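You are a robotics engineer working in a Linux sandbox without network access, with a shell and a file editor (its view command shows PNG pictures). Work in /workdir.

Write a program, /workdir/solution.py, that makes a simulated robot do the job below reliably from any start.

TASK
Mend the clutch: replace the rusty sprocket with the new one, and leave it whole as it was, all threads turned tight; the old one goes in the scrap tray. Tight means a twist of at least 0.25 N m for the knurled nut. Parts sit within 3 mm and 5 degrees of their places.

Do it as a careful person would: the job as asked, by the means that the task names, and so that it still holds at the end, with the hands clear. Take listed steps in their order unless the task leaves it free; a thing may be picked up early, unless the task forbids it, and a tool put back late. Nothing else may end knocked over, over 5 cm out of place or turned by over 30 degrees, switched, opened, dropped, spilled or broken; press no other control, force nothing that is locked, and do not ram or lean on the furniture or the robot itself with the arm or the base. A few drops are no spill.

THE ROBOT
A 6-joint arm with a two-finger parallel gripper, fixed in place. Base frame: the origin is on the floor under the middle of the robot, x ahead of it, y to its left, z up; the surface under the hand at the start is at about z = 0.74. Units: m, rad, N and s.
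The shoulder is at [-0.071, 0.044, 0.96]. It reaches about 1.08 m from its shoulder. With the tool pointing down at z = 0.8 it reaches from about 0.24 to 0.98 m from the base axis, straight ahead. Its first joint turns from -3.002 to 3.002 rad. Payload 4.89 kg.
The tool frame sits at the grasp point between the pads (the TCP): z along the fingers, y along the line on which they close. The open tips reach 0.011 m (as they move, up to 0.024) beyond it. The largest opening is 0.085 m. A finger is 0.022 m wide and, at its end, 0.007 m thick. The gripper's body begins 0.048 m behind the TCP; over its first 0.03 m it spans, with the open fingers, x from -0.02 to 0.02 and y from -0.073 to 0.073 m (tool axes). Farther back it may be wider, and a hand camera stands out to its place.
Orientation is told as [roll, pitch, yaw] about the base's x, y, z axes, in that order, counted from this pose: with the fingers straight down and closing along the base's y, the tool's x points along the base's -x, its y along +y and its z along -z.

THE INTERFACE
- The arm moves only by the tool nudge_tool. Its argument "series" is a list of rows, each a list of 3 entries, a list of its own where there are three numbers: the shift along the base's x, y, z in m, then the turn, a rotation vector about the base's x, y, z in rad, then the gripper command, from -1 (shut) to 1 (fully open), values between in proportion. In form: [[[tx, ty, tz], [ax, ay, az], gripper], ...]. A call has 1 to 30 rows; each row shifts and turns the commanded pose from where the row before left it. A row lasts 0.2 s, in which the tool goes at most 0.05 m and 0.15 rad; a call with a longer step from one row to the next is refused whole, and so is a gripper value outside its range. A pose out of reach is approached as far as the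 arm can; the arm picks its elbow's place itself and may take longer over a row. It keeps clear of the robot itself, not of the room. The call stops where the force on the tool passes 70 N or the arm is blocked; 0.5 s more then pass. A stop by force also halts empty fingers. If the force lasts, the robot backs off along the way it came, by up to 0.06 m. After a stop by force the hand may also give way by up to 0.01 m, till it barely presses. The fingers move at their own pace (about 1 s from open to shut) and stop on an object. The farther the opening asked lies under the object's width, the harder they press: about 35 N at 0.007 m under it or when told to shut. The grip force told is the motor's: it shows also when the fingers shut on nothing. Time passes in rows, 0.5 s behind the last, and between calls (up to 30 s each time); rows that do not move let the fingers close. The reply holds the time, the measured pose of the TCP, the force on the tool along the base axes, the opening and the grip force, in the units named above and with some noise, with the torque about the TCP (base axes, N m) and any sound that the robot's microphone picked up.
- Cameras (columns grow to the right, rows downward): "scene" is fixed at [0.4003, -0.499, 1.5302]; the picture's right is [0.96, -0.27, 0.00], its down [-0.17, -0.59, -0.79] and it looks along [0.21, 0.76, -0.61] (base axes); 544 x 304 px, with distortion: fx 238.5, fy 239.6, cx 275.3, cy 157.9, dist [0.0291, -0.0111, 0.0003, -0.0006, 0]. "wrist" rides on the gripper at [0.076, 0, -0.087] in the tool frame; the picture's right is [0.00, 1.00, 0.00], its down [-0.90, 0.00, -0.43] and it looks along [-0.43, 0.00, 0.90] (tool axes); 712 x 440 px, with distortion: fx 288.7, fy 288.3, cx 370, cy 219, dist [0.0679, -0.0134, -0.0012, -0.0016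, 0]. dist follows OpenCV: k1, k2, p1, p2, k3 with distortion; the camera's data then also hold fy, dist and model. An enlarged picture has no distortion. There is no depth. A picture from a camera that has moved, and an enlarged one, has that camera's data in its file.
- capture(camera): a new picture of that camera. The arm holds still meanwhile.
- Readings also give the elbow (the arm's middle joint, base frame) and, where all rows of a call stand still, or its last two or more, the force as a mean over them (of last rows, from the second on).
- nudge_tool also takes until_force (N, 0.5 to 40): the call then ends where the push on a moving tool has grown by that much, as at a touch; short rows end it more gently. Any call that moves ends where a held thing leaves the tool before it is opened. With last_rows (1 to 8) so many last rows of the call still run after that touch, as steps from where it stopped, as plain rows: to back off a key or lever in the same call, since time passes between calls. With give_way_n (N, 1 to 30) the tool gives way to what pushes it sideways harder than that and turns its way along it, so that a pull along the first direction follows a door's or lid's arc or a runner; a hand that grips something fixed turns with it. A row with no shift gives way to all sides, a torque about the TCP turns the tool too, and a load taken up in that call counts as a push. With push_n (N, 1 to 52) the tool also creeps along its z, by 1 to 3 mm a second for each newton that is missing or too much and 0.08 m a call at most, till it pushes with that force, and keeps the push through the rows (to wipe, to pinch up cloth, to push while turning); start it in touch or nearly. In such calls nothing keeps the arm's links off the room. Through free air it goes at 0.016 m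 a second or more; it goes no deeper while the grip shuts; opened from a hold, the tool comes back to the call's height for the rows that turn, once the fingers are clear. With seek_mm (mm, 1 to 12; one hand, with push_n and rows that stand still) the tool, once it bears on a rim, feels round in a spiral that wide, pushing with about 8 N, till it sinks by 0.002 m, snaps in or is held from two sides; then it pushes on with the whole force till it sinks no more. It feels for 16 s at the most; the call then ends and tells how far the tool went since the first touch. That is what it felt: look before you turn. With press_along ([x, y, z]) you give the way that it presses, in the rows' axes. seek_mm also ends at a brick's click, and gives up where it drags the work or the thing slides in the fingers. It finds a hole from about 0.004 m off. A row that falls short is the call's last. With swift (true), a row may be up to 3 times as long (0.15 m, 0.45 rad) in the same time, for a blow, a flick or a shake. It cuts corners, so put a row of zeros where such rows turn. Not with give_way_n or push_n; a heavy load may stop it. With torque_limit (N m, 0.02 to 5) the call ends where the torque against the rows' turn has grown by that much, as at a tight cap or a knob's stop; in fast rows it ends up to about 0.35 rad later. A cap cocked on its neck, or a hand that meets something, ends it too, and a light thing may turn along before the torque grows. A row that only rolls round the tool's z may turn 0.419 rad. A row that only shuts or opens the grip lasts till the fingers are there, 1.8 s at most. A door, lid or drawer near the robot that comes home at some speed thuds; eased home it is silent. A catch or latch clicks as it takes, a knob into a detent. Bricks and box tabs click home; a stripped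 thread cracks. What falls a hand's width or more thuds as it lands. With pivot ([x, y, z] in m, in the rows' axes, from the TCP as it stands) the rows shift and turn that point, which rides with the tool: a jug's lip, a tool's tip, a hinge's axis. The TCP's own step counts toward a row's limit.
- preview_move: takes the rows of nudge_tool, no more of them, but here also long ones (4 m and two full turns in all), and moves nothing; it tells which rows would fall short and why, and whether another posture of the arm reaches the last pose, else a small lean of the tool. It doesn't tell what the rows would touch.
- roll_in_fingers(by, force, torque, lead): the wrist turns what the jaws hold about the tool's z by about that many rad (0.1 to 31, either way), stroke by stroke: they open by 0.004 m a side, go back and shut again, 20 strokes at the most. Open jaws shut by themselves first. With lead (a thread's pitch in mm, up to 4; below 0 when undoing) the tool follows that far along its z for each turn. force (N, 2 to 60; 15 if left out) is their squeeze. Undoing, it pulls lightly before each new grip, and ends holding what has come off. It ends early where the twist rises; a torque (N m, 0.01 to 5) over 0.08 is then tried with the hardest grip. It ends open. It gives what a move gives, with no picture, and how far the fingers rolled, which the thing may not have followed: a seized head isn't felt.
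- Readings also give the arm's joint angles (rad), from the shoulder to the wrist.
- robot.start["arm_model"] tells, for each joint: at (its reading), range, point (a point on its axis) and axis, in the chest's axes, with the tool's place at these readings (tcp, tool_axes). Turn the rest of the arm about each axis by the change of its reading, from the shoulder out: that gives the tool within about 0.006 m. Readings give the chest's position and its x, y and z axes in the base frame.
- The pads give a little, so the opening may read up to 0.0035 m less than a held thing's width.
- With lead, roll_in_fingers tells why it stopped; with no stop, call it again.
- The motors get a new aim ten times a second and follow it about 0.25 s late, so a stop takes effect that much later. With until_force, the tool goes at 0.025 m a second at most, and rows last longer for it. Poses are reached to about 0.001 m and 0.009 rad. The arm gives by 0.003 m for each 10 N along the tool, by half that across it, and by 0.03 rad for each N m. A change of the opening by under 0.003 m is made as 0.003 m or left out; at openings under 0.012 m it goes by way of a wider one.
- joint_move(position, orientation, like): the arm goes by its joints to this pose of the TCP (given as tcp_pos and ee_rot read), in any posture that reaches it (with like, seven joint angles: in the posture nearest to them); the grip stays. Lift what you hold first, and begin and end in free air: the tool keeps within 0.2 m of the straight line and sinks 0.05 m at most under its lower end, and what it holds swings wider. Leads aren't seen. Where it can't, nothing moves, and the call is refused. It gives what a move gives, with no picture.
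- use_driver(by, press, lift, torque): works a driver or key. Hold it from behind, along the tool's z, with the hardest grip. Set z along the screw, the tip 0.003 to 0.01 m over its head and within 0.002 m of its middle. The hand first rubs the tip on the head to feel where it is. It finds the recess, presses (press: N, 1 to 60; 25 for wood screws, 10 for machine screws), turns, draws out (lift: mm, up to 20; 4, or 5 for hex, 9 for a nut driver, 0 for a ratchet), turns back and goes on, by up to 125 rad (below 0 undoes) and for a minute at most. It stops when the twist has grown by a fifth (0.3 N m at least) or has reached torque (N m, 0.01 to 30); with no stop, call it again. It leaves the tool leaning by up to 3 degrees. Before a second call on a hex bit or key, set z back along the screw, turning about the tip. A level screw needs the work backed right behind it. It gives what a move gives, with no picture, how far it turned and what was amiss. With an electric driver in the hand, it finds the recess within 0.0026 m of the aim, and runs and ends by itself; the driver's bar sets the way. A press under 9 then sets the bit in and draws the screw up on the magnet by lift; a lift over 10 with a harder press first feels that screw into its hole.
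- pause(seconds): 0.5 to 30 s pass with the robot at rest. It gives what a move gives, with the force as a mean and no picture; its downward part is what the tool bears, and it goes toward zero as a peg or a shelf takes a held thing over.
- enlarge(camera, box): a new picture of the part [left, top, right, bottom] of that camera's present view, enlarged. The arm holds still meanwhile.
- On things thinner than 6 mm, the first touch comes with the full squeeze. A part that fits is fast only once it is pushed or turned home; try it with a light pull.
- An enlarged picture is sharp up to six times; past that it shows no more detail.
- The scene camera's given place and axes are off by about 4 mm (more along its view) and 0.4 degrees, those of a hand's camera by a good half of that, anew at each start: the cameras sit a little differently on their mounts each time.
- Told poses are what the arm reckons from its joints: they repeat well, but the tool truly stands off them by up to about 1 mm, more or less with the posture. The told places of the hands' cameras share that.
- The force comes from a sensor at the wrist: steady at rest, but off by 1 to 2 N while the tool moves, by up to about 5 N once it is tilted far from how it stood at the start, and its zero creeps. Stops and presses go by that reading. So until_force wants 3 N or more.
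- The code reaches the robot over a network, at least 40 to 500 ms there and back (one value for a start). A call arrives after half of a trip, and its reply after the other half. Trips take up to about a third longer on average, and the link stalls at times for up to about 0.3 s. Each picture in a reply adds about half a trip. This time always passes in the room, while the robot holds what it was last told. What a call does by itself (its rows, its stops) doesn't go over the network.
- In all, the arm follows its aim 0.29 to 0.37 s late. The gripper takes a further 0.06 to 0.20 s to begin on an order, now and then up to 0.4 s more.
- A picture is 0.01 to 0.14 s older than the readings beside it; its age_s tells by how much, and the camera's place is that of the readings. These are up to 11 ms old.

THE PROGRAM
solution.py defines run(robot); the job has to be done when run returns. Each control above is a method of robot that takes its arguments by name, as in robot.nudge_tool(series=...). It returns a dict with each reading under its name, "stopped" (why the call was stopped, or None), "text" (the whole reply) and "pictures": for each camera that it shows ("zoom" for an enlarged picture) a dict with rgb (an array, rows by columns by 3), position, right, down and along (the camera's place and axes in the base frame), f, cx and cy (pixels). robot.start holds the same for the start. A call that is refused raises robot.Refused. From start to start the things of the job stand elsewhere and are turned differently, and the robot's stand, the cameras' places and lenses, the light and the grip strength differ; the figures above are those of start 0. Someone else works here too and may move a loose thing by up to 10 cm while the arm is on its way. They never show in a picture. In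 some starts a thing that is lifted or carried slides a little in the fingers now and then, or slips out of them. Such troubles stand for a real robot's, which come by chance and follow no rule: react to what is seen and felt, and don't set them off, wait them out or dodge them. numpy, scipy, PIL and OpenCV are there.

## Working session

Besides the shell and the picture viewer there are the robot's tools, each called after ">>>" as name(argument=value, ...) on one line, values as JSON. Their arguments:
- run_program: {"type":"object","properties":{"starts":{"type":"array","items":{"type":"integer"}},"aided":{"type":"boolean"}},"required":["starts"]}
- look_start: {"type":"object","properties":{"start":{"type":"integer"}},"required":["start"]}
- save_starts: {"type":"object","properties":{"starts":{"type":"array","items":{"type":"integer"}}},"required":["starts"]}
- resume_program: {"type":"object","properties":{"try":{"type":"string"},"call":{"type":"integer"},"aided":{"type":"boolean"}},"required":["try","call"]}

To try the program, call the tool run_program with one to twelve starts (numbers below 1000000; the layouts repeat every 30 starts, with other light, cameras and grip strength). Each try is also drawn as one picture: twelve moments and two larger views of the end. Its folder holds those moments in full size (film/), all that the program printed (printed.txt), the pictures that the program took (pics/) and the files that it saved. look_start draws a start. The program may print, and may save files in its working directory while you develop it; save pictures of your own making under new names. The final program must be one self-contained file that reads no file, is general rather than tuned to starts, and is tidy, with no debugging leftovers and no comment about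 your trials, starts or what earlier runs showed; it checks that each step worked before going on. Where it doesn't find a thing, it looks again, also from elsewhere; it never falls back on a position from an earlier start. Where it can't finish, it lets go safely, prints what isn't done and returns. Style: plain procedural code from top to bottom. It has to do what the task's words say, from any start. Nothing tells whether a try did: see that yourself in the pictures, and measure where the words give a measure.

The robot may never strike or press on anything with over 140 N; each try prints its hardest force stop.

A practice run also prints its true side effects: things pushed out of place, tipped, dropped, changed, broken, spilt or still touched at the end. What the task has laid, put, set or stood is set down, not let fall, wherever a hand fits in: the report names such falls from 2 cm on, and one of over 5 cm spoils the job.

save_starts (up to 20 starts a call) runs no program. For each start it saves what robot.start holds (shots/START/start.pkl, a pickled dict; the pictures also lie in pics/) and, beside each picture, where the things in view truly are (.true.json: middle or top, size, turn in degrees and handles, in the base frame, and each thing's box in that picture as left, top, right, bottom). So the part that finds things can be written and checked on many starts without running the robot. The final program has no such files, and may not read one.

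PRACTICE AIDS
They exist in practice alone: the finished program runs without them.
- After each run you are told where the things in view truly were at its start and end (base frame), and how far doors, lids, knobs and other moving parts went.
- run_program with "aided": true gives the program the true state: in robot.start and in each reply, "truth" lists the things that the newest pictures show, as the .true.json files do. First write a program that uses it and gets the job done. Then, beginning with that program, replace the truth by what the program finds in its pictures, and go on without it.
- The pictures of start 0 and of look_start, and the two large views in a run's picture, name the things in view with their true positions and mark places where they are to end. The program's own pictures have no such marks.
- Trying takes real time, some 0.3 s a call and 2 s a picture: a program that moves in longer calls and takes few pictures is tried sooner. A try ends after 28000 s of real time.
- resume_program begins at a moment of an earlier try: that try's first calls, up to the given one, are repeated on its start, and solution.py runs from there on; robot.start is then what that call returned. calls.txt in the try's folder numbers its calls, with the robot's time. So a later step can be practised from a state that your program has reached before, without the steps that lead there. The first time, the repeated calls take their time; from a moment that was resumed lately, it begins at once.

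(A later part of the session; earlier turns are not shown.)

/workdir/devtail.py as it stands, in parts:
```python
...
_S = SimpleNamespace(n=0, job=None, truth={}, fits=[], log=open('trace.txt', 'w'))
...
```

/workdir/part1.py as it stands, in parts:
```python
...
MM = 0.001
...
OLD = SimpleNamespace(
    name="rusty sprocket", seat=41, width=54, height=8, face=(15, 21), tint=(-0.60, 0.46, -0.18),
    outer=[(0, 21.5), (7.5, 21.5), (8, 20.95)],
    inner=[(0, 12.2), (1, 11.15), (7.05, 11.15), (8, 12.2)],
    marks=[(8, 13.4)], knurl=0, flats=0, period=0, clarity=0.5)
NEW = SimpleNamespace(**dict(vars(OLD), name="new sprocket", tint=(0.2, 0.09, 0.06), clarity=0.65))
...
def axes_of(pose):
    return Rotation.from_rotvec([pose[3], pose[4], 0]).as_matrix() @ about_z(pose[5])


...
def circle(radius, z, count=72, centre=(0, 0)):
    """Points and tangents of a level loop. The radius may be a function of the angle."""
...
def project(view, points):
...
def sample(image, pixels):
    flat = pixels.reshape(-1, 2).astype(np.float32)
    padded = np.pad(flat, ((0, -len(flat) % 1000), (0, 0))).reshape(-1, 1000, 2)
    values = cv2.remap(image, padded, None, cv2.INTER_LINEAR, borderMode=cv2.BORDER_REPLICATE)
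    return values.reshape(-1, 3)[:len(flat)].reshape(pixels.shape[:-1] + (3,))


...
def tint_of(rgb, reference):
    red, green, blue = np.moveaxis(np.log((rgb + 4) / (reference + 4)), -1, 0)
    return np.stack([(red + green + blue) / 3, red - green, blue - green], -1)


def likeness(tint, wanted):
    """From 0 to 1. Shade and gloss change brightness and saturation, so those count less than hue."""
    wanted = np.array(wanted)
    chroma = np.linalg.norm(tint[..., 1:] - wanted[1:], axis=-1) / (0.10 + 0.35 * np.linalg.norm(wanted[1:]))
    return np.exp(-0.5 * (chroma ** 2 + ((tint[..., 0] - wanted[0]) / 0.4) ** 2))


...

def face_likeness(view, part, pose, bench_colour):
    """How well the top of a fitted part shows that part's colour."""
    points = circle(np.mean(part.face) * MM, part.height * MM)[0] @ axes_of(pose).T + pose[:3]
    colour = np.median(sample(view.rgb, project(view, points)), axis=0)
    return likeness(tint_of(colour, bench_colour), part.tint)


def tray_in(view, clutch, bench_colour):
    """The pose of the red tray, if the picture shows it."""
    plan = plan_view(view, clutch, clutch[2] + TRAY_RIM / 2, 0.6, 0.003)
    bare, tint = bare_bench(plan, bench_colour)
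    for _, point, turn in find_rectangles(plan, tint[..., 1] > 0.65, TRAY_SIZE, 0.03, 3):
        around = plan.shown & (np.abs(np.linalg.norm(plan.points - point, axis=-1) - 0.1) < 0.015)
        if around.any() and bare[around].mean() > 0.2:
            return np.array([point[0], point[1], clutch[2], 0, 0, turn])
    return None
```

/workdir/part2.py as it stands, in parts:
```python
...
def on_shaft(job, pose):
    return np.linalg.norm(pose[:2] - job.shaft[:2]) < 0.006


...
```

```bash
cd /workdir && cat part2.py
```

```text
# ---------------------------------------------------------------- moving

def tcp(job):
    return np.array(job.now["tcp_pos"], float)


def hand_axes(job):
    """The hand's axes: x away from its camera, y along the line on which it closes, z up."""
    return Rotation.from_euler("xyz", job.now["ee_rot"]).as_matrix()


def hand_yaw(job):
    return job.now["ee_rot"][2]


def bearing(point):
    return np.arctan2(point[1], point[0])


def nudge(job, shift=(0, 0, 0), turn=(0, 0, 0), stride=0.03, swing=0.14, **limits):
    """Move in even rows. Tells whether the move was stopped; a held part that is lost is a setback."""
    rows = int(max(np.linalg.norm(shift) / stride, np.linalg.norm(turn) / swing)) + 1
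    row = [[float(d) / rows for d in shift], [float(d) / rows for d in turn], 2 * job.opening / FULL_OPENING - 1]
    for done in range(0, rows, 30):
        job.now = job.robot.nudge_tool(series=[row] * min(30, rows - done), **limits)
        reason = job.now["stopped"] or ""
        if job.held and ("left the tool" in reason or job.now["width"] < (job.held.width - 5) * MM):
            part, job.held = job.held, None
            raise Setback(f"the {part.name} slipped out of the fingers")
        if reason:
            return True
    return False


def open_fingers(job, opening):
    job.held, job.opening, job.last_opening = None, float(opening), float(opening)
    nudge(job)


def shut_fingers(job, part):
    job.opening = 0.0
    nudge(job)
    if abs(job.now["width"] - part.width * MM) > 3 * MM:
        raise Setback(f"the fingers didn't close on the {part.name}")


def go(job, position, yaw):
    """Go straight to a position with the fingers down, turning the way that the wrist has room for."""
    here = tcp(job)
    way = (wrap(yaw - bearing(position)) - wrap(hand_yaw(job) - bearing(here))
           + wrap(bearing(position) - bearing(here)))
    turn = Rotation.from_matrix(about_z(yaw) @ hand_axes(job).T).as_rotvec()
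    if abs(way - turn[2]) > np.pi:
        turn *= 1 - 2 * np.pi / np.linalg.norm(turn)
    nudge(job, position - here, turn)
    return np.linalg.norm(tcp(job) - position) < 0.005


def lower(job, z, stride=0.005, force=5):
    """Go straight down to a height of the TCP, if above it. Tells whether something was touched."""
    return tcp(job)[2] > z and nudge(job, (z - tcp(job)[2]) * UP, stride=stride, until_force=force)


def rise(job):
    """Go straight up to where the hand and what it holds pass over the clutch."""
    z = job.clutch[2] + TRAVEL_HEIGHT
    for _ in range(4):
        if tcp(job)[2] > z - 0.003 or not nudge(job, (z - tcp(job)[2]) * UP, stride=0.004, until_force=10):
            return
    raise Setback("the hand is caught on its way up")


def travel(job, point, yaw):
    rise(job)
    goal = np.array([point[0], point[1], job.clutch[2] + TRAVEL_HEIGHT])
    close = np.linalg.norm(goal - tcp(job)) < 0.003 and abs(wrap(yaw - hand_yaw(job))) < 0.02
    if not close and not go(job, goal, yaw):
        raise Setback("a place is out of reach")


def align(job, offset, goal, axes, tolerance):
    """Bring a point that rides with the hand to a goal. The joints stick a little, so it takes a few moves."""
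    for attempt in range(10):
        turn = Rotation.from_matrix(axes @ hand_axes(job).T).as_rotvec()
        turned = np.linalg.norm(turn) < 0.008 + 0.001 * attempt
        miss = goal - tcp(job) - (hand_axes(job) if turned else axes) @ offset
        if turned and np.linalg.norm(miss[:2]) < tolerance and abs(miss[2]) < 1.5 * MM:
            return
        gain = 1.0 if np.linalg.norm(miss) > 2 * MM else 0.7
        nudge(job, gain * miss, np.zeros(3) if turned else turn, stride=0.01)


# ---------------------------------------------------------------- looking

def hand_view(job, picture):
    """A picture of the wrist camera, placed by the arm's readings and the camera's mount."""
    view = told_view(picture)
    view.position = tcp(job) + hand_axes(job) @ job.mount.position
    view.axes = hand_axes(job) @ job.mount.axes
    view.horizon, view.gap = (-0.03, 0.0) if job.held else (0.1, job.now["width"] / 0.28)
    return view


def look(job):
    return hand_view(job, job.robot.capture(camera="wrist")["pictures"]["wrist"])


def look_closely(job, point, half):
    """An enlarged picture that reaches about so far to either side of a point."""
    wide = hand_view(job, job.first_picture)
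    size = np.array(wide.rgb.shape[1::-1])
    reach = size * np.clip(half / MM * pixels_per_mm(wide, point) / size[0], 1 / 12, 1 / 2)
    centre = np.clip(project(wide, point), reach, size - reach)
    box = [int(round(edge)) for edge in np.r_[centre - reach, centre + reach]]
    return hand_view(job, job.robot.enlarge(camera="wrist", box=box)["pictures"]["zoom"])


def survey(job, lookout):
    """Look over the bench from high up, and note what isn't bare bench."""
    rise(job)
    if not job.held:
        job.opening = FULL_OPENING
    go(job, job.clutch[:3] + about_z(job.facing) @ np.r_[lookout, SURVEY_HEIGHT], job.facing)
    view = look(job)
    plan = plan_view(view, job.clutch, job.clutch[2], 0.45, 0.003)
    bare, _ = bare_bench(plan, job.bench_colour)
    taken = ndimage.binary_opening(plan.shown & ~bare, np.ones((3, 3)))
    job.clutter = plan.points[taken] + BASE_TOP * UP
    job.room = SimpleNamespace(points=plan.points, radius=ndimage.distance_transform_edt(plan.shown & ~taken) * plan.cell)
    tray = tray_in(view, job.clutch, job.bench_colour)
    job.tray = job.tray if tray is None else tray
    return view, tray


def measure(job, part, guesses, span):
    """The part's pose if it lies within a span of one of the guesses, level or leaning; else None."""
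    middles = np.array([middle_of(part, guess) for guess in guesses])
    view = look_closely(job, middles.mean(axis=0), 0.048 + span + 0.4 * np.ptp(middles[:, 2]))
    pose, quality = fit_part(view, part, guesses, span, job.shaft)
    if quality < 0.85:
        tipped = fit_part(view, part, leaning(part, guesses, (0.15, 0.3, 0.45, 0.6)), span, job.shaft)
        pose, quality = max((pose, quality), tipped, key=lambda fit: fit[1])
    sunk = pose[2] < job.clutch[2] + (part.seat * MM if on_shaft(job, pose) else 0) - 0.006
    if sunk or quality < 0.6 or face_likeness(view, part, pose, job.bench_colour) < 0.1:
        return None
    return pose


def measure_from_above(job, part, guess):
    travel(job, guess, job.facing if abs(wrap(hand_yaw(job) - job.facing)) > 2 else hand_yaw(job))
    guesses = along_sight(hand_view(job, job.first_picture), guess, part.height * MM, (-0.004, 0, 0.004))
    return measure(job, part, guesses, 0.006)


def measure_on_shaft(job, part):
    travel(job, job.shaft, job.facing)
    heights = np.arange(job.clutch[2] + part.seat * MM, job.shaft[2] + 0.003, 0.004)
    return measure(job, part, [np.r_[job.shaft[:2], z, 0, 0, 0] for z in heights], 0.006)


def search(job, part):
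    """Look for a part all over the bench and on the shaft."""
    for lookout in LOOKOUTS:
        view, _ = survey(job, lookout)
        for guess in part_guesses(view, part, job.clutch, job.bench_colour):
            pose = measure(job, part, along_sight(view, guess, part.height * MM, (0, 0.01, 0.02)), 0.007)
            if pose is not None:
                pose = measure_from_above(job, part, pose)
                if pose is not None:
                    return pose
                break
        pose = measure_on_shaft(job, part) if lookout in LOOKOUTS[::2] else None
        if pose is not None:
            return pose
    raise Setback(f"the {part.name} isn't to be seen")


def locate(job, part):
    """The pose of a part: where it was left or, failing that, wherever it is now."""
    left = job.places.pop(part.name, None)
    pose = None if left is None else measure_from_above(job, part, left)
    job.places[part.name] = search(job, part) if pose is None else pose
    return job.places[part.name]


def find_tray(job):
    for lookout in LOOKOUTS:
        if survey(job, lookout)[1] is not None:
            return
    raise Setback("the scrap tray isn't to be seen")


def find_free_spot(job):
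    """A bare place on the robot's side of the clutch, with room for a part and the fingers."""
    for lookout in LOOKOUTS:
        survey(job, lookout)
        apart = job.room.points - job.clutch[:3]
        distance = np.linalg.norm(apart, axis=-1)
        allowed = (apart @ heading(job.facing) < -0.05) & (distance > 0.115) & (job.room.radius > 0.048)
        if allowed.any():
            scores = np.where(allowed, np.minimum(job.room.radius, 0.062) - 0.1 * distance, -np.inf)
            return job.room.points[np.unravel_index(scores.argmax(), scores.shape)]
    raise GiveUp("there is no free place on the bench")


# ---------------------------------------------------------------- the clutch's place

def fit_clutch(view, guess, span, turns, rises):
    model = clutch_model()
    guesses = [pose + np.r_[np.zeros(5), turn] for pose in along_sight(view, guess, BASE_TOP, rises) for turn in turns]
    spread = np.array([0.01, 0.01, 0.01, 0.01, 0.01, 0.1])
    fits = [(guess, 0.0)]
    for coarse in best_guesses(view, model, guesses, span, 1.2 * MM, None)[:3]:
        turned = [coarse + np.r_[np.zeros(5), turn] for turn in (-0.015, 0, 0.015)]
        for fine in best_guesses(view, model, turned, 2 * MM, 0.5 * MM, None)[:1]:
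            fits.append(refine_pose(view, model, fine, spread, None))
    return max(fits, key=lambda fit: fit[1])


def find_clutch(job):
    """Go from the best guesses of the first pictures, then from places round the robot, till it is seen well."""
    start = tcp(job)
    guesses = clutch_guesses(told_view(job.robot.start["pictures"]["scene"]), start, 0.9)
    guesses += clutch_guesses(hand_view(job, job.first_picture), start, 0.7)
    targets = [guess[1][:3] for guess in sorted(guesses, key=lambda guess: -guess[0])[:3]]
    targets += [0.75 * heading(bearing(start) + turn) for turn in (0, 0.5, 1.0, -0.5, -1.0)]
    high = max(start[2], NOMINAL_BENCH + 0.36)
    go(job, np.r_[start[:2], high], hand_yaw(job))
    for target in targets:
        reach = np.clip(np.linalg.norm(target[:2]) - 0.12, 0.4, 0.7)
        go(job, reach * heading(bearing(target)) + high * UP, bearing(target))
        for _, guess, ground in clutch_guesses(look(job), tcp(job), 0.6)[:3]:
            view = look_closely(job, guess[:3] + 0.03 * UP, 0.12)
            pose, share = fit_clutch(view, guess, 0.022, np.arange(-0.21, 0.22, 0.03), (-0.015, 0, 0.015))
            if share > 0.35:
                job.clutch, job.bench_colour = pose * [1, 1, 1, 0, 0, 1], ground
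                job.facing = bearing(pose) + wrap(pose[5] + np.pi / 2 - bearing(pose), np.pi)
                return
    raise GiveUp("the clutch isn't to be seen")


def calibrate(job):
    """Fix the clutch's place and the camera's mount together, from several sides and by touching the nut."""
    model, matches, poses = clutch_model(), [], []
    for ahead, height, turn in ((-0.06, 0.22, 0), (0, 0.13, np.pi / 2), (0, 0.13, -np.pi / 2), (0, 0.13, 0)):
        go(job, job.clutch[:3] + ahead * heading(job.facing) + height * UP, job.facing + turn)
        view = look_closely(job, job.clutch[:3] + 0.045 * UP, 0.095)
        pose, share = fit_clutch(view, job.clutch, 0.008, (-0.03, 0, 0.03), (-0.005, 0, 0.005))
        if share > 0.35:
            matches.append(match_edges(view, model, pose, 0.3 * MM, None))
            poses.append(pose)
            job.clutch = np.mean(poses, axis=0) * [1, 1, 1, 0, 0, 1]
    if len(matches) < 3:
        raise GiveUp("the clutch can't be measured")
    prior = np.r_[job.clutch, np.zeros(6)]
    spread = np.array([0.01, 0.01, 0.01, 0.002, 0.002, 0.02] + [0.0015] * 3 + [0.003] * 3)
    values = solve_pose(matches, prior, prior, spread, 0.002)

    open_fingers(job, OPENINGS[0])
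    align(job, np.zeros(3), values[:3] + 0.12 * UP, about_z(job.facing), 0.5 * MM)
    over_bench = (NUT.seat + NUT.height) * MM + TIP_REACHES[0]
    if not lower(job, values[2] + over_bench - 0.006, stride=0.7 * MM, force=4):
        raise GiveUp("the top of the nut isn't felt where it is seen")
    prior[2], spread[2] = tcp(job)[2] - over_bench, 0.2 * MM

    values = solve_pose(matches, values, prior, spread, 0.2 * MM)
    job.clutch = values[:6] * [1, 1, 1, 0, 0, 1]
    job.shaft = values[:3] + SHAFT_TOP * axes_of(values)[:, 2]
    job.mount = moved_view(job.mount, values[6:])
    job.places = {part.name: seat_pose(job, part) for part in (NUT, SPRING, PLATE, OLD)}
    rise(job)


def seat_pose(job, part):
    return np.r_[job.shaft[:2], job.clutch[2] + part.seat * MM, 0, 0, job.clutch[5]]


def rest_height(job, part):
    """Where a part comes to rest when it is put on the shaft: the nut at the start of the thread."""
    return seat_pose(job, part)[2] + (THREAD_LENGTH if part is NUT else 0)


def on_shaft(job, pose):
    return np.linalg.norm(pose[:2] - job.shaft[:2]) < 0.006


def is_mounted(job, part, pose):
    return on_shaft(job, pose) and pose[2] < rest_height(job, part) + 1.5 * MM and lean_of(pose) < 0.05


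def is_laid_aside(job, part, pose):
    clear = np.linalg.norm(pose[:2] - job.shaft[:2]) > 0.085
    return clear and pose[2] < job.clutch[2] + 0.003 and lean_of(pose) < 0.06


def is_scrapped(job, part, pose):
    if on_shaft(job, pose):
        return False
    tray = tray_in(look(job), job.clutch, job.bench_colour)
    if tray is None:
        return False
    job.tray = tray
    inside = np.abs((pose[:3] - tray[:3]) @ axes_of(tray))
    return np.all(inside < np.r_[np.divide(TRAY_SIZE, 2) - 0.022, TRAY_FLOOR + 0.004])


# ---------------------------------------------------------------- handling

def rectangle_outline(pose, size, height):
    along = np.linspace(-0.5, 0.5, 30)
    sides = [np.column_stack(pair) for side in (np.full(30, -0.5), np.full(30, 0.5))
             for pair in ((along, side), (side, along))]
    return np.column_stack([np.vstack(sides) * size, np.full(120, height)]) @ axes_of(pose).T + pose[:3]


def intrusion(points, tips, yaw, opening):
    """How deep each point reaches into the room that the fingers, the gripper and its camera need."""
    x, y, z = ((points - tips) @ about_z(yaw)).T
    outside = np.abs(y) - opening / 2
    fingers = np.minimum.reduce([0.016 - np.abs(x), outside + 0.003, 0.011 + 0.6 * z - outside, 5 * z])
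    body = np.minimum.reduce([0.045 - np.abs(x), 0.08 - np.abs(y), z - 0.055])
    camera = np.minimum.reduce([x + 0.115, -x, 0.05 - np.abs(y), z - 0.075])
    return np.maximum.reduce([fingers, body, camera, np.zeros(len(points))])


def clear_yaw(job, part, pose):
    """The yaw at which the open fingers fit best round a part at this pose."""
    if on_shaft(job, pose):
        return job.facing
    firm = [rectangle_outline(job.clutch, BASE_SIZE, BASE_TOP)]
    firm += [circle(r, z, 24)[0] + job.clutch[:3] for r, z in ((0.028, 0.06), (0.021, 0.072), (0.011, SHAFT_TOP))]
    firm += [rectangle_outline(job.tray, TRAY_SIZE, TRAY_RIM)] if job.tray is not None else []
    apart = np.linalg.norm(job.clutter[:, :2] - pose[:2], axis=1)
    clutter = job.clutter[(apart > part.width * MM / 2 + 0.008) & (apart < 0.08)]
    tips = middle_of(part, pose) + (TIP_MARGIN - part.height * MM / 2) * UP
    opening = part.width * MM + FINGER_ROOM

    def cost(yaw):
        blocked = sum(abs(wrap(yaw - other, np.pi)) < 0.4 for other in job.blocked_yaws)
        return (300 * intrusion(np.vstack(firm), tips, yaw, opening).max() + blocked
                + 0.01 * np.count_nonzero(intrusion(clutter, tips, yaw, opening))
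                + 5 * max(abs(pose[3:5] @ heading(yaw)[:2]) - 0.03, 0) + 0.3 * abs(yaw - job.facing))

    yaws = job.facing + np.radians(np.arange(-120, 121, 5))
    return min(yaws[np.abs(wrap(yaws - bearing(pose))) < 2.6], key=cost)


def grip_height(part, pose):
    """The TCP's height at which the tips end just above the part's underside."""
    underside = middle_of(part, pose)[2] - part.height * MM / 2
    return underside + TIP_MARGIN + np.interp(part.width * MM, OPENINGS, TIP_REACHES)


def reach_round(job, part, pose, yaw):
    """Bring the open fingers down on either side of a part. Gives its pose as last seen."""
    rise(job)
    job.opening = job.last_opening = part.width * MM + FINGER_ROOM
    travel(job, middle_of(part, pose), yaw)
    nudge(job)
    if not on_shaft(job, pose):
        if lower(job, grip_height(part, pose) + 0.03):
            job.blocked_yaws.append(yaw)
            raise Setback(f"something stands over the {part.name}")
        pose = measure(job, part, [pose], 0.004)
        if pose is None:
            raise Setback(f"the {part.name} is no longer where it was")
    pose = np.r_[pose[:2], max(pose[2], job.clutch[2]), pose[3:]]
    align(job, np.zeros(3), np.r_[middle_of(part, pose)[:2], tcp(job)[2]], about_z(yaw), 0.5 * MM)
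    z = grip_height(part, pose)
    if lower(job, z + part.height * MM + 0.002) or lower(job, z, stride=0.002):
        job.blocked_yaws.append(yaw)
        raise Setback(f"something is in the fingers' way at the {part.name}")
    if abs(z - tcp(job)[2]) > 0.6 * MM:
        nudge(job, (z - tcp(job)[2]) * UP)
    return pose


def pick_up(job, part, pose):
    pose = reach_round(job, part, pose, clear_yaw(job, part, pose))
    shut_fingers(job, part)
    job.held = part
    job.offset = (pose[:3] - tcp(job)) @ hand_axes(job) * [1, 0, 1]
    if part is NUT and on_shaft(job, pose):
        unscrew(job)
    rise(job)


def underside(job):
    """The middle of the held part's underside."""
    return tcp(job) + hand_axes(job) @ job.offset


def lower_part(job, z, stride, force):
    return lower(job, tcp(job)[2] + z - underside(job)[2], stride, force)


def set_down(job, part, z):
    """Lower the held part till it touches at about this height, and let go."""
    touched = lower_part(job, z + 0.012, 0.005, 5) or lower_part(job, z - 0.008, 0.001, 4)
    if not touched or underside(job)[2] > z + 0.015:
        rise(job)
        raise Setback(f"the {part.name} doesn't come to rest where it should")
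    job.places[part.name] = np.r_[underside(job)[:2], z, 0, 0, 0]
    open_fingers(job, part.width * MM + FINGER_ROOM)
    rise(job)


def lay_aside(job, part):
    spot, job.spot = find_free_spot(job) if job.spot is None else job.spot, None
    travel(job, spot, job.facing)
    set_down(job, part, job.clutch[2])


def lay_in_tray(job, part):
    if job.tray is None:
        find_tray(job)
    for _ in range(5):
        goal = job.tray + np.r_[TRAY_FLOOR * UP, 0, 0, 0]
        travel(job, goal, clear_yaw(job, part, goal))
        tray = tray_in(look(job), job.clutch, job.bench_colour)
        if tray is None:
            find_tray(job)
            continue
        steady = np.linalg.norm(tray[:2] - goal[:2]) < 0.007 and abs(wrap(tray[5] - goal[5], np.pi)) < 0.2
        job.tray = tray
        if steady:
            return set_down(job, part, goal[2])
    raise Setback("the scrap tray can't be made out")


def slide_down(job, part):
    """Feel the held part on to the shaft and carry it down. Tells whether it got to its rest."""
    rest = rest_height(job, part)
    for force in (4, 5, 6):
        stages = ((job.shaft[2] - 0.004, 0.5 * MM), (rest + 0.003, 2.5 * MM), (rest - 0.003, 0.7 * MM))
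        for z, stride in stages:
            if lower_part(job, z, stride, force):
                break
        if underside(job)[2] < rest + 1.2 * MM:
            return True
    return False


def put_on_shaft(job, part):
    """See how the part lies in the fingers, set it square over the shaft and slide it on."""
    travel(job, job.shaft, job.facing)
    aims = [(0, 0), (0, 0), (0.6, 0), (-0.6, 0), (0, 0.6), (0, -0.6)]
    for _ in range(len(aims) + 2):
        guess = np.r_[underside(job), 0, 0, 0]
        pose = measure(job, part, [guess + np.r_[dz * UP, 0, 0, 0] for dz in (-0.006, -0.003, 0, 0.003)], 0.005)
        if pose is None:
            raise Setback(f"the {part.name} can't be made out in the fingers")
        job.offset = (pose[:3] - tcp(job)) @ hand_axes(job)
        twist = wrap(job.clutch[5] - pose[5], np.pi) if part.flats else 0.0
        axes = about_z(twist) @ Rotation.from_rotvec([-pose[3], -pose[4], 0]).as_matrix() @ hand_axes(job)
        if axes[2, 2] < np.cos(0.12) or job.offset[2] < -0.031 or abs(job.offset[0]) > 0.007:
            raise Setback(f"the {part.name} has shifted in the fingers")
        if abs(twist) > 0.1:
            travel(job, job.shaft, hand_yaw(job) + twist)
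            continue
        aim = about_z(job.facing) @ np.r_[aims.pop(0), 0] * MM
        align(job, job.offset, job.shaft + aim + 0.004 * UP, axes, 0.25 * MM)
        if slide_down(job, part):
            job.places[part.name] = np.r_[job.shaft[:2], rest_height(job, part), 0, 0, 0]
            open_fingers(job, part.width * MM + FINGER_ROOM)
            return rise(job)
        rise(job)
        if not aims:
            break
    raise Setback(f"the {part.name} doesn't go on the shaft")


def get_clear(job):
    """Leave the hand empty and in free air. A part that is being carried is laid on the bench."""
    for _ in range(3):
        try:
            if job.held and underside(job)[2] > job.shaft[2]:
                lay_aside(job, job.held)
            open_fingers(job, job.last_opening)
            return rise(job)
        except Setback as trouble:
            print(f"While getting clear: {trouble}.")
    raise GiveUp("the hand can't get clear")


def move_part(job, part, deliver, is_there):
    """Pick a part up and deliver it, till it is seen to be where it belongs."""
    job.blocked_yaws = []
    for _ in range(12):
        try:
            if job.spot is None:
                job.spot = find_free_spot(job)
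            pose = locate(job, part)
            if is_there(job, part, pose):
                return
            pick_up(job, part, pose)
            deliver(job, part)
        except Setback as trouble:
            print(f"Trying again: {trouble}.")
            get_clear(job)
    raise GiveUp(f"the {part.name} can't be brought to its place")


# ---------------------------------------------------------------- the nut

def regrip_nut(job, z, side):
    """Let go, wind the wrist to one end of a stroke and grip the nut again."""
    open_fingers(job, NUT.width * MM + FINGER_ROOM)
    go(job, np.r_[job.shaft[:2], z], bearing(job.shaft) + side * STROKE / 2)
    shut_fingers(job, NUT)


def unscrew(job):
    """Undo the gripped nut stroke by stroke, till a light pull lifts it."""
    start = tcp(job)[2]
    top = grip_height(NUT, seat_pose(job, NUT)) + THREAD_LENGTH
    climb = PITCH * STROKE / (2 * np.pi)
    for stroke in range(9):
        if not nudge(job, 0.005 * UP, stride=0.6 * MM, until_force=5):
            return
        z = min(start + stroke * climb, top)
        job.held = None
        if stroke in (0, 6):
            nudge(job, (z - tcp(job)[2]) * UP)
            job.now = job.robot.roll_in_fingers(by=-0.8, force=60, lead=-PITCH / MM)
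        regrip_nut(job, z, -1)
        job.held = NUT
        nudge(job, climb * UP, STROKE * UP, swing=0.25)
    raise Setback("the nut doesn't come off its thread")


def nut_gap(job, z):
    """How far the nut, expected at about this height, stands above its seat."""
    seat = seat_pose(job, NUT)
    pose = measure(job, NUT, [np.r_[seat[:2], z + dz, seat[3:]] for dz in (-0.002, 0, 0.002)], 0.002)
    if pose is None or not on_shaft(job, pose):
        raise Setback("the nut isn't seen on the shaft")
    return pose[2] - seat[2]


def screw_tight(job):
    """Run the nut down to its seat, then tighten it till the wrist feels the torque."""
    seat = seat_pose(job, NUT)
    gap, climb = job.places[NUT.name][2] - seat[2], PITCH * STROKE / (2 * np.pi)
    reach_round(job, NUT, seat + np.r_[gap * UP, 0, 0, 0], job.facing)
    for _ in range(9):
        regrip_nut(job, grip_height(NUT, seat) + max(gap, 0), 1)
        nudge(job, -MM * UP)
        nudge(job, -climb * UP, -STROKE * UP, swing=0.151, torque_limit=0.15)
        resisted = bool(job.now["stopped"])
        open_fingers(job, NUT.width * MM + FINGER_ROOM)
        gap = nut_gap(job, seat[2] + max(gap - climb, 0))
        if resisted and gap < 1.2 * MM:
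            break
    else:
        raise Setback("the nut doesn't run down to its seat")
    go(job, np.r_[job.shaft[:2], grip_height(NUT, seat)], job.facing)
    for _ in range(4):
        job.now = job.robot.roll_in_fingers(by=1.5, force=30, torque=TIGHTENING_TORQUE, lead=PITCH / MM)
        if "rose to the torque" in (job.now["stopped"] or ""):
            break
    else:
        raise Setback("the nut doesn't get tight")
    open_fingers(job, NUT.width * MM + FINGER_ROOM)
    travel(job, job.shaft, job.facing)
    if nut_gap(job, seat[2]) > 1.2 * MM:
        raise Setback("the nut is tight but not on its seat")


def fit_nut(job):
    for _ in range(3):
        move_part(job, NUT, put_on_shaft, is_mounted)
        try:
            return screw_tight(job)
        except Setback as trouble:
            print(f"Starting the nut anew: {trouble}.")
            get_clear(job)
            move_part(job, NUT, lay_aside, is_laid_aside)
    raise GiveUp("the nut can't be turned tight")


# ---------------------------------------------------------------- the job

def begin(robot):
    """What the program knows and holds; the camera's mount starts out as told."""
    job = SimpleNamespace(robot=robot, now=robot.start, first_picture=robot.start["pictures"]["wrist"],
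                          opening=FULL_OPENING, last_opening=FULL_OPENING, held=None, offset=None,
                          clutch=None, shaft=None, facing=None, bench_colour=None, tray=None, spot=None,
                          clutter=None, room=None, places={}, blocked_yaws=[])
    camera = told_view(job.first_picture)
    job.mount = SimpleNamespace(position=(camera.position - tcp(job)) @ hand_axes(job),
                                axes=hand_axes(job).T @ camera.axes)
    return job


def run(robot):
    job = begin(robot)
    steps = [("find the clutch", find_clutch, ()),
             ("measure the clutch", calibrate, ()),
             ("take off the knurled nut", move_part, (NUT, lay_aside, is_laid_aside)),
             ("take off the disc spring pack", move_part, (SPRING, lay_aside, is_laid_aside)),
             ("take off the pressure plate", move_part, (PLATE, lay_aside, is_laid_aside)),
             ("put the rusty sprocket in the scrap tray", move_part, (OLD, lay_in_tray, is_scrapped)),
             ("put on the new sprocket", move_part, (NEW, put_on_shaft, is_mounted)),
             ("put on the pressure plate", move_part, (PLATE, put_on_shaft, is_mounted)),
             ("put on the disc spring pack", move_part, (SPRING, put_on_shaft, is_mounted)),
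             ("screw the knurled nut tight", fit_nut, ()),
             ("see that the rusty sprocket is still in the tray", move_part, (OLD, lay_in_tray, is_scrapped))]
    try:
        while steps:
            _, step, arguments = steps[0]
            step(job, *arguments)
            steps.pop(0)
        print("The clutch is mended.")
    except (GiveUp, Setback, robot.Refused) as trouble:
        print(f"Stopping: {trouble}. Not done: {'; '.join(text for text, _, _ in steps)}.")
    try:
        if job.clutch is not None:
            get_clear(job)
            go(job, job.clutch[:3] + about_z(job.facing) @ np.r_[LOOKOUTS[0], SURVEY_HEIGHT], job.facing)
    except (GiveUp, robot.Refused) as trouble:
        print(f"The hand isn't clear: {trouble}.")
```

```bash
cd /workdir && cat devtail.py build.sh; ls runs | tail -5
```

```text
# ======== development tracing only ========
import time as _time, pickle as _pickle, traceback as _tb
np.set_printoptions(suppress=True, linewidth=220, legacy='1.25')
_S = SimpleNamespace(n=0, job=None, truth={}, fits=[], log=open('trace.txt', 'w'))
def _p(*a):
    print('#%d' % _S.n, *a, file=_S.log, flush=True)
def _mm(x): return None if x is None else np.round(np.asarray(x) * 1e3, 1)
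class _Robot:
    def __init__(s, r): s.r = r; s.start = r.start; s.Refused = r.Refused
    def __getattr__(s, name):
        def call(**k):
            k = _inject(name, k)
            r = getattr(s.r, name)(**k); _S.n += 1
            for t in r.get('truth', []):
                if 'centre' in t: _S.truth[t['name']] = t
            heard = [l for l in r['text'].split('\n') if 'heard' in l or 'short' in l or 'hardest' in l]
            if r.get('stopped') or heard or name == 'roll_in_fingers':
                _p('  ', name[:5], _mm(r['tcp_pos']), r['ee_rot'], 'F', r['ft_force'], 'T', r['torque'], r['width'], (r['stopped'] or '')[:60].replace('stopped in ', '').replace('the force on the tool changed by as much', 'touch'), [h[:90] for h in heard] or '', r.get('fingers rolled', ''))
            return r
        return call
def _inject(name, k): return k
def _wrap(name, after=None, before=None):
    f = globals()[name]
    def g(*a, **k):
        if before: before(*a, **k)
        r = f(*a, **k)
        if after: after(r, *a, **k)
        return r
    globals()[name] = g
def _tr(part, pose):
    t = _S.truth.get(part.name)
    return '' if t is None or pose is None else ('true-', _mm(middle_of(part, pose) - t['centre']), t['tilt'])
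_wrap('fit_part', lambda r, view, part, guesses, span, shaft: _S.fits.append((round(r[1], 2), round(float(face_likeness(view, part, r[0], _S.job.bench_colour)), 2))))
def _m(r, job, part, guesses, span):
    _p('measure', part.name[:6], 'held' if job.held else '', _mm(r), _S.fits, _tr(part, r)); _S.fits.clear()
_wrap('measure', _m)
_wrap('fit_clutch', lambda r, *a: _p('clutch', _mm(r[0]), round(r[1], 2)))
_wrap('calibrate', lambda r, job: (_p('calibrated', _mm(job.clutch), _mm(job.shaft), _mm(job.mount.position), job.bench_colour), _pickle.dump({k: v for k, v in vars(job).items() if k in ('clutch', 'shaft', 'mount', 'facing', 'bench_colour')}, open('job.pkl', 'wb'))))
_wrap('tray_in', lambda r, *a: _p('tray', _mm(r), _S.truth.get('scrap tray', {}).get('centre', '')))
_wrap('find_free_spot', lambda r, job: _p('spot', _mm(r)))
_wrap('part_guesses', lambda r, view, part, *a: _p('guesses', part.name[:6], [_mm(g[:2]) for g in r]))
_wrap('clear_yaw', lambda r, job, *a: abs(r - job.facing) > 0.01 and _p('yaw', round(np.degrees(r - job.facing))))
_wrap('pick_up', lambda r, job, part, pose: _p('picked', part.name[:6], _mm(job.offset), job.now['width']))
_wrap('slide_down', lambda r, job, part: _p('slide', r, _mm(underside(job) - np.r_[job.shaft[:2], rest_height(job, part)])), lambda job, part: _p('aligned', _mm(underside(job) - job.shaft), 'offset', _mm(job.offset), job.now['ee_rot']))
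_wrap('move_part', None, lambda job, part, deliver, ok: _p('==', part.name, deliver.__name__, job.now['clock']))
_wrap('get_clear', None, lambda job: _p('get_clear', _tb.format_exc().strip().split('\n')[-1]))
_wrap('begin', lambda r, robot: setattr(_S, 'job', r))
_run = run
def run(robot):
    _run(_Robot(robot))
#!/bin/bash
cd /workdir
if [ "$1" = final ]; then cat part1.py part2.py > solution.py; else cat part1.py part2.py devtail.py $2 > solution.py; fi
cat part1.py part2.py > core.py
python3 -m py_compile solution.py && wc -l solution.py
017_start6
018_start0
018_start1
019_start0
020_start0
```

```bash
cd /workdir && ls runs/020_start0 | head -20; sed -n 1,12p runs/020_start0/calls.txt | cut -c1-250; awk '{print $0}' runs/020_start0/calls.txt | grep -c . ; cat dev.py | head -40; cat t12.py | head -60
```

```text
calls.txt
film
film.png
job.pkl
pics
printed.txt
solution.py
trace.txt
1 2.2 s nudge_tool
2 4.9 s nudge_tool
3 5.0 s capture
4 5.6 s enlarge
5 8.2 s nudge_tool
6 8.3 s enlarge
7 11.7 s nudge_tool
8 11.8 s enlarge
9 17.4 s nudge_tool
10 17.5 s enlarge
11 20.9 s nudge_tool
12 21.0 s enlarge
289
import json, numpy as np, cv2
from scipy.spatial.transform import Rotation as Rot
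def load(path):
    d=json.load(open(path+'.json')); d['rgb']=cv2.imread(path+'.png')[:,:,::-1].copy(); return d
def save(path,im):
    cv2.imwrite(path,np.clip(im,0,255).astype(np.uint8)[:,:,::-1])
from part1 import *
from dev import load,save
import glob,time
np.set_printoptions(suppress=True,linewidth=200,legacy='1.25')
x=np.load('cal17c.npy'); up=np.r_[0,.43*.0006,-.9*.0006,0,0,0]
fix={s:x[10+9*i:16+9*i]+up for i,s in enumerate([0,1,6,15])}
def V(f,s): return moved_view(told_view(load(f+'_zoom')),fix[s])
def tcp(v):
    f=v.axes[:,2]*[1,1,0]; f/=np.linalg.norm(f); return v.position+0.076*f-[0,0,.087]
A='runs/008_start0/pics/'; B='runs/009_start0/pics/'
shaft=np.array([.43,.6003,.8215])
L=[(A+'152',0,SPRING,(.53,.47,.74)),(A+'145',0,SPRING,-.0242),(A+'138',0,SPRING,(.43,.6003,.8)),(A+'172',0,PLATE,(.61,.471,.74)),(A+'166',0,PLATE,-.0231),(A+'159',0,PLATE,(.43,.6003,.789)),
(A+'132',0,NUT,(.45,.47,.74)),(A+'125',0,NUT,-.024),('runs/017_start1/pics/018',1,NUT,(.58,.6,.812)),(B+'224',0,NEW,-.0215),('runs/017_start1/pics/038',1,NEW,(.77,.57,.76)),(B+'249',0,NEW,(.43,.6003,.781)),(A+'179',0,OLD,(.43,.6003,.781)),(A+'186',0,OLD,-.0215),(A+'192',0,OLD,(.276,.563,.744)),
(A+'197',0,OLD,(.43,.6003,.781)),(A+'152',0,SPRING,(.53,.42,.74))]
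for f,s,part,c in L:
    v=V(f,s); o=np.r_[c if isinstance(c,tuple) else tcp(v)+[0,0,c],0,0,0]; sh=shaft if s==0 else np.array([.5802,.5999,.8215])
    g=o+np.r_[.002,-.002,.002,0,0,0]; t=time.time()
    p,q=fit_part(v,part,along_sight(v,g,part.height*MM,[-.004,0,.004]),0.005,sh); t=time.time()-t
    b=np.array([116,126,119.]) if s==0 else np.array([130,142,153.])
    others=[(P.name[:3],round(fit_part(v,P,[g+np.r_[0,0,(part.height-P.height)*MM,0,0,0]],0.005,sh)[1],2)) for P in (NUT,SPRING,PLATE,NEW) if P.outer!=part.outer]
    print(f[-20:],part.name[:6],np.round((p-o)*1e3,1),'q %.2f col %.2f t %.1f'%(q,face_likeness(v,part,p,b),t),others)
```

```bash
cd /workdir && grep -E "measure|aligned|slide|==" runs/020_start0/trace.txt | cut -c1-200
```

```text
#19 == knurled nut lay_aside 33.2
#23 measure knurle  [430.2 600.2 812.   -3.5  -1.2  27.8] [(1.1, 0.92)] ('true-', array([0.2, 0.2, 0. ]), 0)
#69 measure knurle  [412.1 487.3 740.1   0.6   0.2 136.2] [(1.25, 0.88)] ('true-', array([0.1, 0.3, 0.1]), 0)
#69 == disc spring pack lay_aside 170.3
#71 measure disc s  [429.8 600.7 799.6  -0.8  -0.8   3.7] [(1.17, 0.93)] ('true-', array([-0.2,  0.7, -0.4]), 0)
#87 measure disc s  [494.  501.2 739.4  -1.2  -0.1   1.3] [(1.18, 0.94)] ('true-', array([ 0. ,  0.2, -0.6]), 0)
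#87 == pressure plate lay_aside 206.8
#89 measure pressu  [430.1 600.3 788.7   4.6  -1.    2.8] [(1.12, 0.95)] ('true-', array([ 0.1,  0.3, -0.8]), 0)
#105 measure pressu  [343.2 447.2 739.8   3.9  -0.1  -6.5] [(1.15, 0.92)] ('true-', array([ 0.2,  0.2, -0.7]), 0)
#105 == rusty sprocket lay_in_tray 245.3
#107 measure rusty   [430.4 600.6 781.    2.2  -2.9   3.5] [(1.09, 0.99)] ('true-', array([ 0.3,  0.6, -0. ]), 0)
#119 measure rusty   [270.7 566.7 743.8   1.9  -1.7  -1.4] [(1.29, 0.97)] ('true-', array([-0.3,  0.7, -0.2]), 0)
#120 == new sprocket put_on_shaft 278.1
#123 measure new sp  [620.6 571.2 760.    1.3  -4.1  -0.3] [(0.95, 0.97)] ('true-', array([ 0.5,  1.2, -0. ]), 0)
#125 measure new sp  [619.9 570.3 759.7   0.3  -0.7  -1.4] [(1.26, 0.87)] ('true-', array([-0.1,  0.3, -0.3]), 0)
#128 measure new sp  [620.2 570.2 759.7   5.2  -0.9  -1.3] [(1.14, 0.7)] ('true-', array([ 0.2,  0.2, -0.3]), 0)
#137 measure new sp held [429.2 600.3 840.4   2.   -3.    0. ] [(1.02, 0.48)] ('true-', array([ 0.2,  0.3, -0.6]), 0)
#144 aligned [-0.   0.2  3.8] offset [  0.2   0.1 -21.9] [-0.002, 0.0, 1.569]
#147 slide True [ 0.2  0.2 -0.2]
#150 measure new sp  [430.2 600.2 780.6   1.1  -1.8  -0. ] [(1.13, 0.84)] ('true-', array([ 0.2,  0.2, -0.4]), 0)
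#150 == pressure plate put_on_shaft 329.8
#152 measure pressu  [343.5 447.3 739.8   4.8  -1.2  -4.1] [(1.15, 0.95)] ('true-', array([ 0.5,  0.2, -0.7]), 0)
#155 measure pressu  [343.5 447.4 740.    1.9  -1.3  -5.1] [(1.19, 0.99)] ('true-', array([ 0.5,  0.4, -0.5]), 0)
#162 measure pressu held [429.7 600.4 838.4   0.8  -2.3  -3.7] [(1.19, 0.85)] ('true-', array([-0.3,  0.4, -0.1]), 0)
#170 aligned [ 0.2 -0.   4.1] offset [ -0.2   0.  -23.2] [0.0, 0.0, 1.569]
#173 slide True [-0.1  0.4 -0.1]
#176 measure pressu  [430.  600.2 788.8   8.4  -0.9  -3.5] [(1.09, 0.97)] ('true-', array([ 0. ,  0.2, -0.7]), 0)
#176 == disc spring pack put_on_shaft 375.9
#178 measure disc s  [493.6 501.7 739.1   0.9  -1.4   3.4] [(1.19, 0.95)] ('true-', array([-0.4,  0.7, -0.9]), 0)
#181 measure disc s  None [(0.02, 0.0), (0.03, 0.0)] 
#184 measure disc s  None [(0.02, 0.0), (0.03, 0.0)] 
#187 measure disc s  [495.3 441.5 739.3   0.9 -11.    0.4] [(1.02, 0.42)] ('true-', array([ 1.2,  0.5, -0.7]), 0)
#189 measure disc s  [494.1 441.3 739.8  -0.3  -1.8  -2.8] [(1.18, 0.72)] ('true-', array([ 0.1,  0.3, -0.2]), 0)
#192 measure disc s  [494.3 441.4 739.4  -0.7  -1.1  -5. ] [(1.17, 1.0)] ('true-', array([ 0.3,  0.4, -0.6]), 0)
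#199 measure disc s held [429.4 600.9 836.9   3.1  -0.6   0.1] [(1.1, 0.82)] ('true-', array([-0.6,  0.8, -0.1]), 0)
#209 aligned [ 0.8 -0.   3.4] offset [  0.2   0.  -24.8] [0.002, 0.002, 1.569]
#212 slide True [ 0.4  0.5 -0.6]
#215 measure disc s  [430.8 600.1 799.3   0.1  -1.3   0.1] [(1.14, 0.95)] ('true-', array([-0.2,  0.1, -0.7]), 0)
#215 == knurled nut put_on_shaft 441.0
#217 measure knurle  [412.6 487.1 740.    0.7  -1.2 135.7] [(1.2, 0.95)] ('true-', array([0.5, 0.1, 0. ]), 0)
#220 measure knurle  [412.6 486.9 740.2  -1.8  -2.7 135. ] [(1.16, 0.97)] ('true-', array([ 0.6, -0. ,  0.2]), 0)
#226 measure knurle held [429.3 600.  838.5  -1.8  -2.  135.2] [(1.13, 0.81)] ('true-', array([0.2, 0.1, 0.5]), 0)
#232 aligned [ 0.  -0.1  3.9] offset [ -0.1   0.  -24.2] [0.0, 0.0, 1.569]
#233 slide True [ 0.  -0.   0.2]
#236 measure knurle  [429.9 599.9 816.7  -7.8  -2.9 135.7] [(1.1, 0.85)] ('true-', array([-0.2, -0.1,  0.7]), 0)
#246 measure knurle  [430.1 600.2 815.4   2.8   1.3  33.2] [(1.23, 0.11)] ('true-', array([0.1, 0.1, 0.4]), 0)
#254 measure knurle  [430.1 600.2 814.5   2.3   2.  144.8] [(1.23, 0.11)] ('true-', array([0.1, 0.2, 0.5]), 0)
#262 measure knurle  [430.1 600.  813.4   2.1   0.8  50.3] [(1.21, 0.12)] ('true-', array([0.1, 0. , 0.4]), 0)
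#270 measure knurle  [429.9 600.1 812.1  -0.2   1.2 166.6] [(1.2, 0.12)] ('true-', array([-0.1,  0.1,  0.1]), 0)
#278 measure knurle  [429.9 600.1 811.9  -3.   -3.6 185.2] [(1.12, 0.76)] ('true-', array([-0.2,  0.1, -0.1]), 0)
#284 measure knurle  [430.  599.9 812.2  -5.4  -0.4 111.1] [(1.11, 0.87)] ('true-', array([-0. , -0.1,  0.2]), 0)
#284 == rusty sprocket lay_in_tray 605.6
#286 measure rusty   [270.7 566.5 743.6  -0.1  -0.5  -1.4] [(1.29, 0.98)] ('true-', array([-0.3,  0.5, -0.4]), 0)
```

```bash
cd /workdir && python3 t12.py 2>&1 | cut -c1-200
```

```text
/008_start0/pics/152 disc s [-0.4  1.1 -1.   4.   1.2  0.2] q 1.08 col 0.99 t 0.1 [('knu', 0.44), ('pre', 0.21), ('new', 0.28)]
/008_start0/pics/145 disc s [1.7 1.2 0.8 7.8 1.2 0.1] q 1.06 col 0.69 t 0.1 [('knu', 0.47), ('pre', 0.31), ('new', 0.33)]
/008_start0/pics/138 disc s [-0.3  0.2 -0.5  0.9  2.2 -0. ] q 1.08 col 0.99 t 0.1 [('knu', 0.41), ('pre', 0.33), ('new', 0.4)]
/008_start0/pics/172 pressu [ 0.4  0.4 -0.1  3.7  1.3 -1.1] q 1.04 col 0.99 t 0.3 [('knu', 0.22), ('dis', 0.22), ('new', 0.35)]
/008_start0/pics/166 pressu [ 1.9  1.7  1.5  3.1 -1.9 -0.3] q 1.18 col 0.89 t 0.3 [('knu', 0.17), ('dis', 0.23), ('new', 0.35)]
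/008_start0/pics/159 pressu [-0.1  0.2  0.2  9.8  0.3  1. ] q 0.98 col 0.99 t 0.3 [('knu', 0.23), ('dis', 0.27), ('new', 0.4)]
/008_start0/pics/132 knurle [ -0.    0.2   0.1   2.8   0.4 -16.5] q 1.00 col 0.99 t 0.1 [('dis', 0.5), ('pre', 0.2), ('new', 0.28)]
/008_start0/pics/125 knurle [  2.1   0.7   1.3   1.7   3.5 -20. ] q 1.10 col 0.83 t 0.2 [('dis', 0.46), ('pre', 0.23), ('new', 0.3)]
/017_start1/pics/018 knurle [ 0.1 -0.3  0.2 -6.3 -5.  20.7] q 0.98 col 0.81 t 0.1 [('dis', 0.52), ('pre', 0.25), ('new', 0.32)]
/009_start0/pics/224 new sp [ 2.1  1.3  1.6  5.4 10.8 -0.1] q 0.97 col 0.46 t 0.1 [('knu', 0.29), ('dis', 0.41), ('pre', 0.33)]
/017_start1/pics/038 new sp [ 0.3 -0.3 -0.3  2.3 -0.7  0. ] q 1.27 col 0.88 t 0.1 [('knu', 0.44), ('dis', 0.52), ('pre', 0.41)]
/009_start0/pics/249 new sp [-0.  -0.1 -0.1  1.9  0.5  0.7] q 0.93 col 0.58 t 0.2 [('knu', 0.47), ('dis', 0.45), ('pre', 0.35)]
/008_start0/pics/179 rusty  [ -0.3  -0.1   0.1 -11.9   1.1  -0.1] q 0.97 col 0.99 t 0.1 [('knu', 0.38), ('dis', 0.3), ('pre', 0.36)]
/008_start0/pics/186 rusty  [ 1.7  0.1  1.   4.5 -1.7  0.1] q 1.14 col 0.93 t 0.1 [('knu', 0.37), ('dis', 0.24), ('pre', 0.29)]
/008_start0/pics/192 rusty  [ 0.2  0.2 -0.4  0.7 -0.5  0.1] q 0.89 col 1.00 t 0.1 [('knu', 0.26), ('dis', 0.24), ('pre', 0.25)]
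/008_start0/pics/197 rusty  [-0.1 -1.6 -4.5  6.7 -5.7  0.3] q 0.62 col 0.74 t 0.1 [('knu', 0.26), ('dis', 0.59), ('pre', 0.25)]
/008_start0/pics/152 disc s [-0.6  2.8  5.7 -9.4 -4.4  0. ] q 0.02 col 0.00 t 0.1 [('knu', 0.02), ('pre', 0.03), ('new', 0.01)]
```

```bash
cd /workdir && python3 - <<'EOF'
import re
p=open('part1.py').read()
old=p[p.index('def face_likeness'):p.index('def tray_in')]
new='''def face_tint(view, part, pose, bench_colour):
    points = circle(np.mean(part.face) * MM, part.height * MM)[0] @ axes_of(pose).T + pose[:3]
    return tint_of(np.median(sample(view.rgb, project(view, points)), axis=0), bench_colour)


def is_believable(part, quality, tint):
    """A clear fit tells the shape. Colour decides on a doubtful one, and between the two sprockets."""
    rusty = tint[1] > (OLD.tint[1] + NEW.tint[1]) / 2
    if (part is OLD and not rusty) or (part is NEW and rusty):
        return False
    return quality > 0.8 or (quality > 0.62 and likeness(tint, part.tint) > 0.1)


'''
p=p.replace(old,new)
open('part1.py','w').write(p)
p=open('part2.py').read()
p=p.replace('''(part.seat * MM if on_shaft(job, pose) else 0) - 0.006
    if sunk or quality < 0.6 or face_likeness(view, part, pose, job.bench_colour) < 0.1:
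''','''(part.seat * MM if on_shaft(job, pose) else 0) - 0.0035
    if sunk or not is_believable(part, quality, face_tint(view, part, pose, job.bench_colour)):
''')
p=p.replace('''    for attempt in range(10):
        turn = Rotation''','''    for attempt in range(16):
        turn = Rotation''')
p=p.replace("if turned and np.linalg.norm(miss[:2]) < tolerance and abs(miss[2]) < 1.5 * MM:","if turned and np.linalg.norm(miss[:2]) < tolerance + 0.025 * MM * attempt and abs(miss[2]) < 1.5 * MM:")
open('part2.py','w').write(p)
p=open('devtail.py').read()
p=p.replace("round(float(face_likeness(view, part, r[0], _S.job.bench_colour)), 2)","np.round(face_tint(view, part, r[0], _S.job.bench_colour).astype(float), 2).tolist()")
open('devtail.py','w').write(p)
EOF
./build.sh dev
```

```text
1155 solution.py
```

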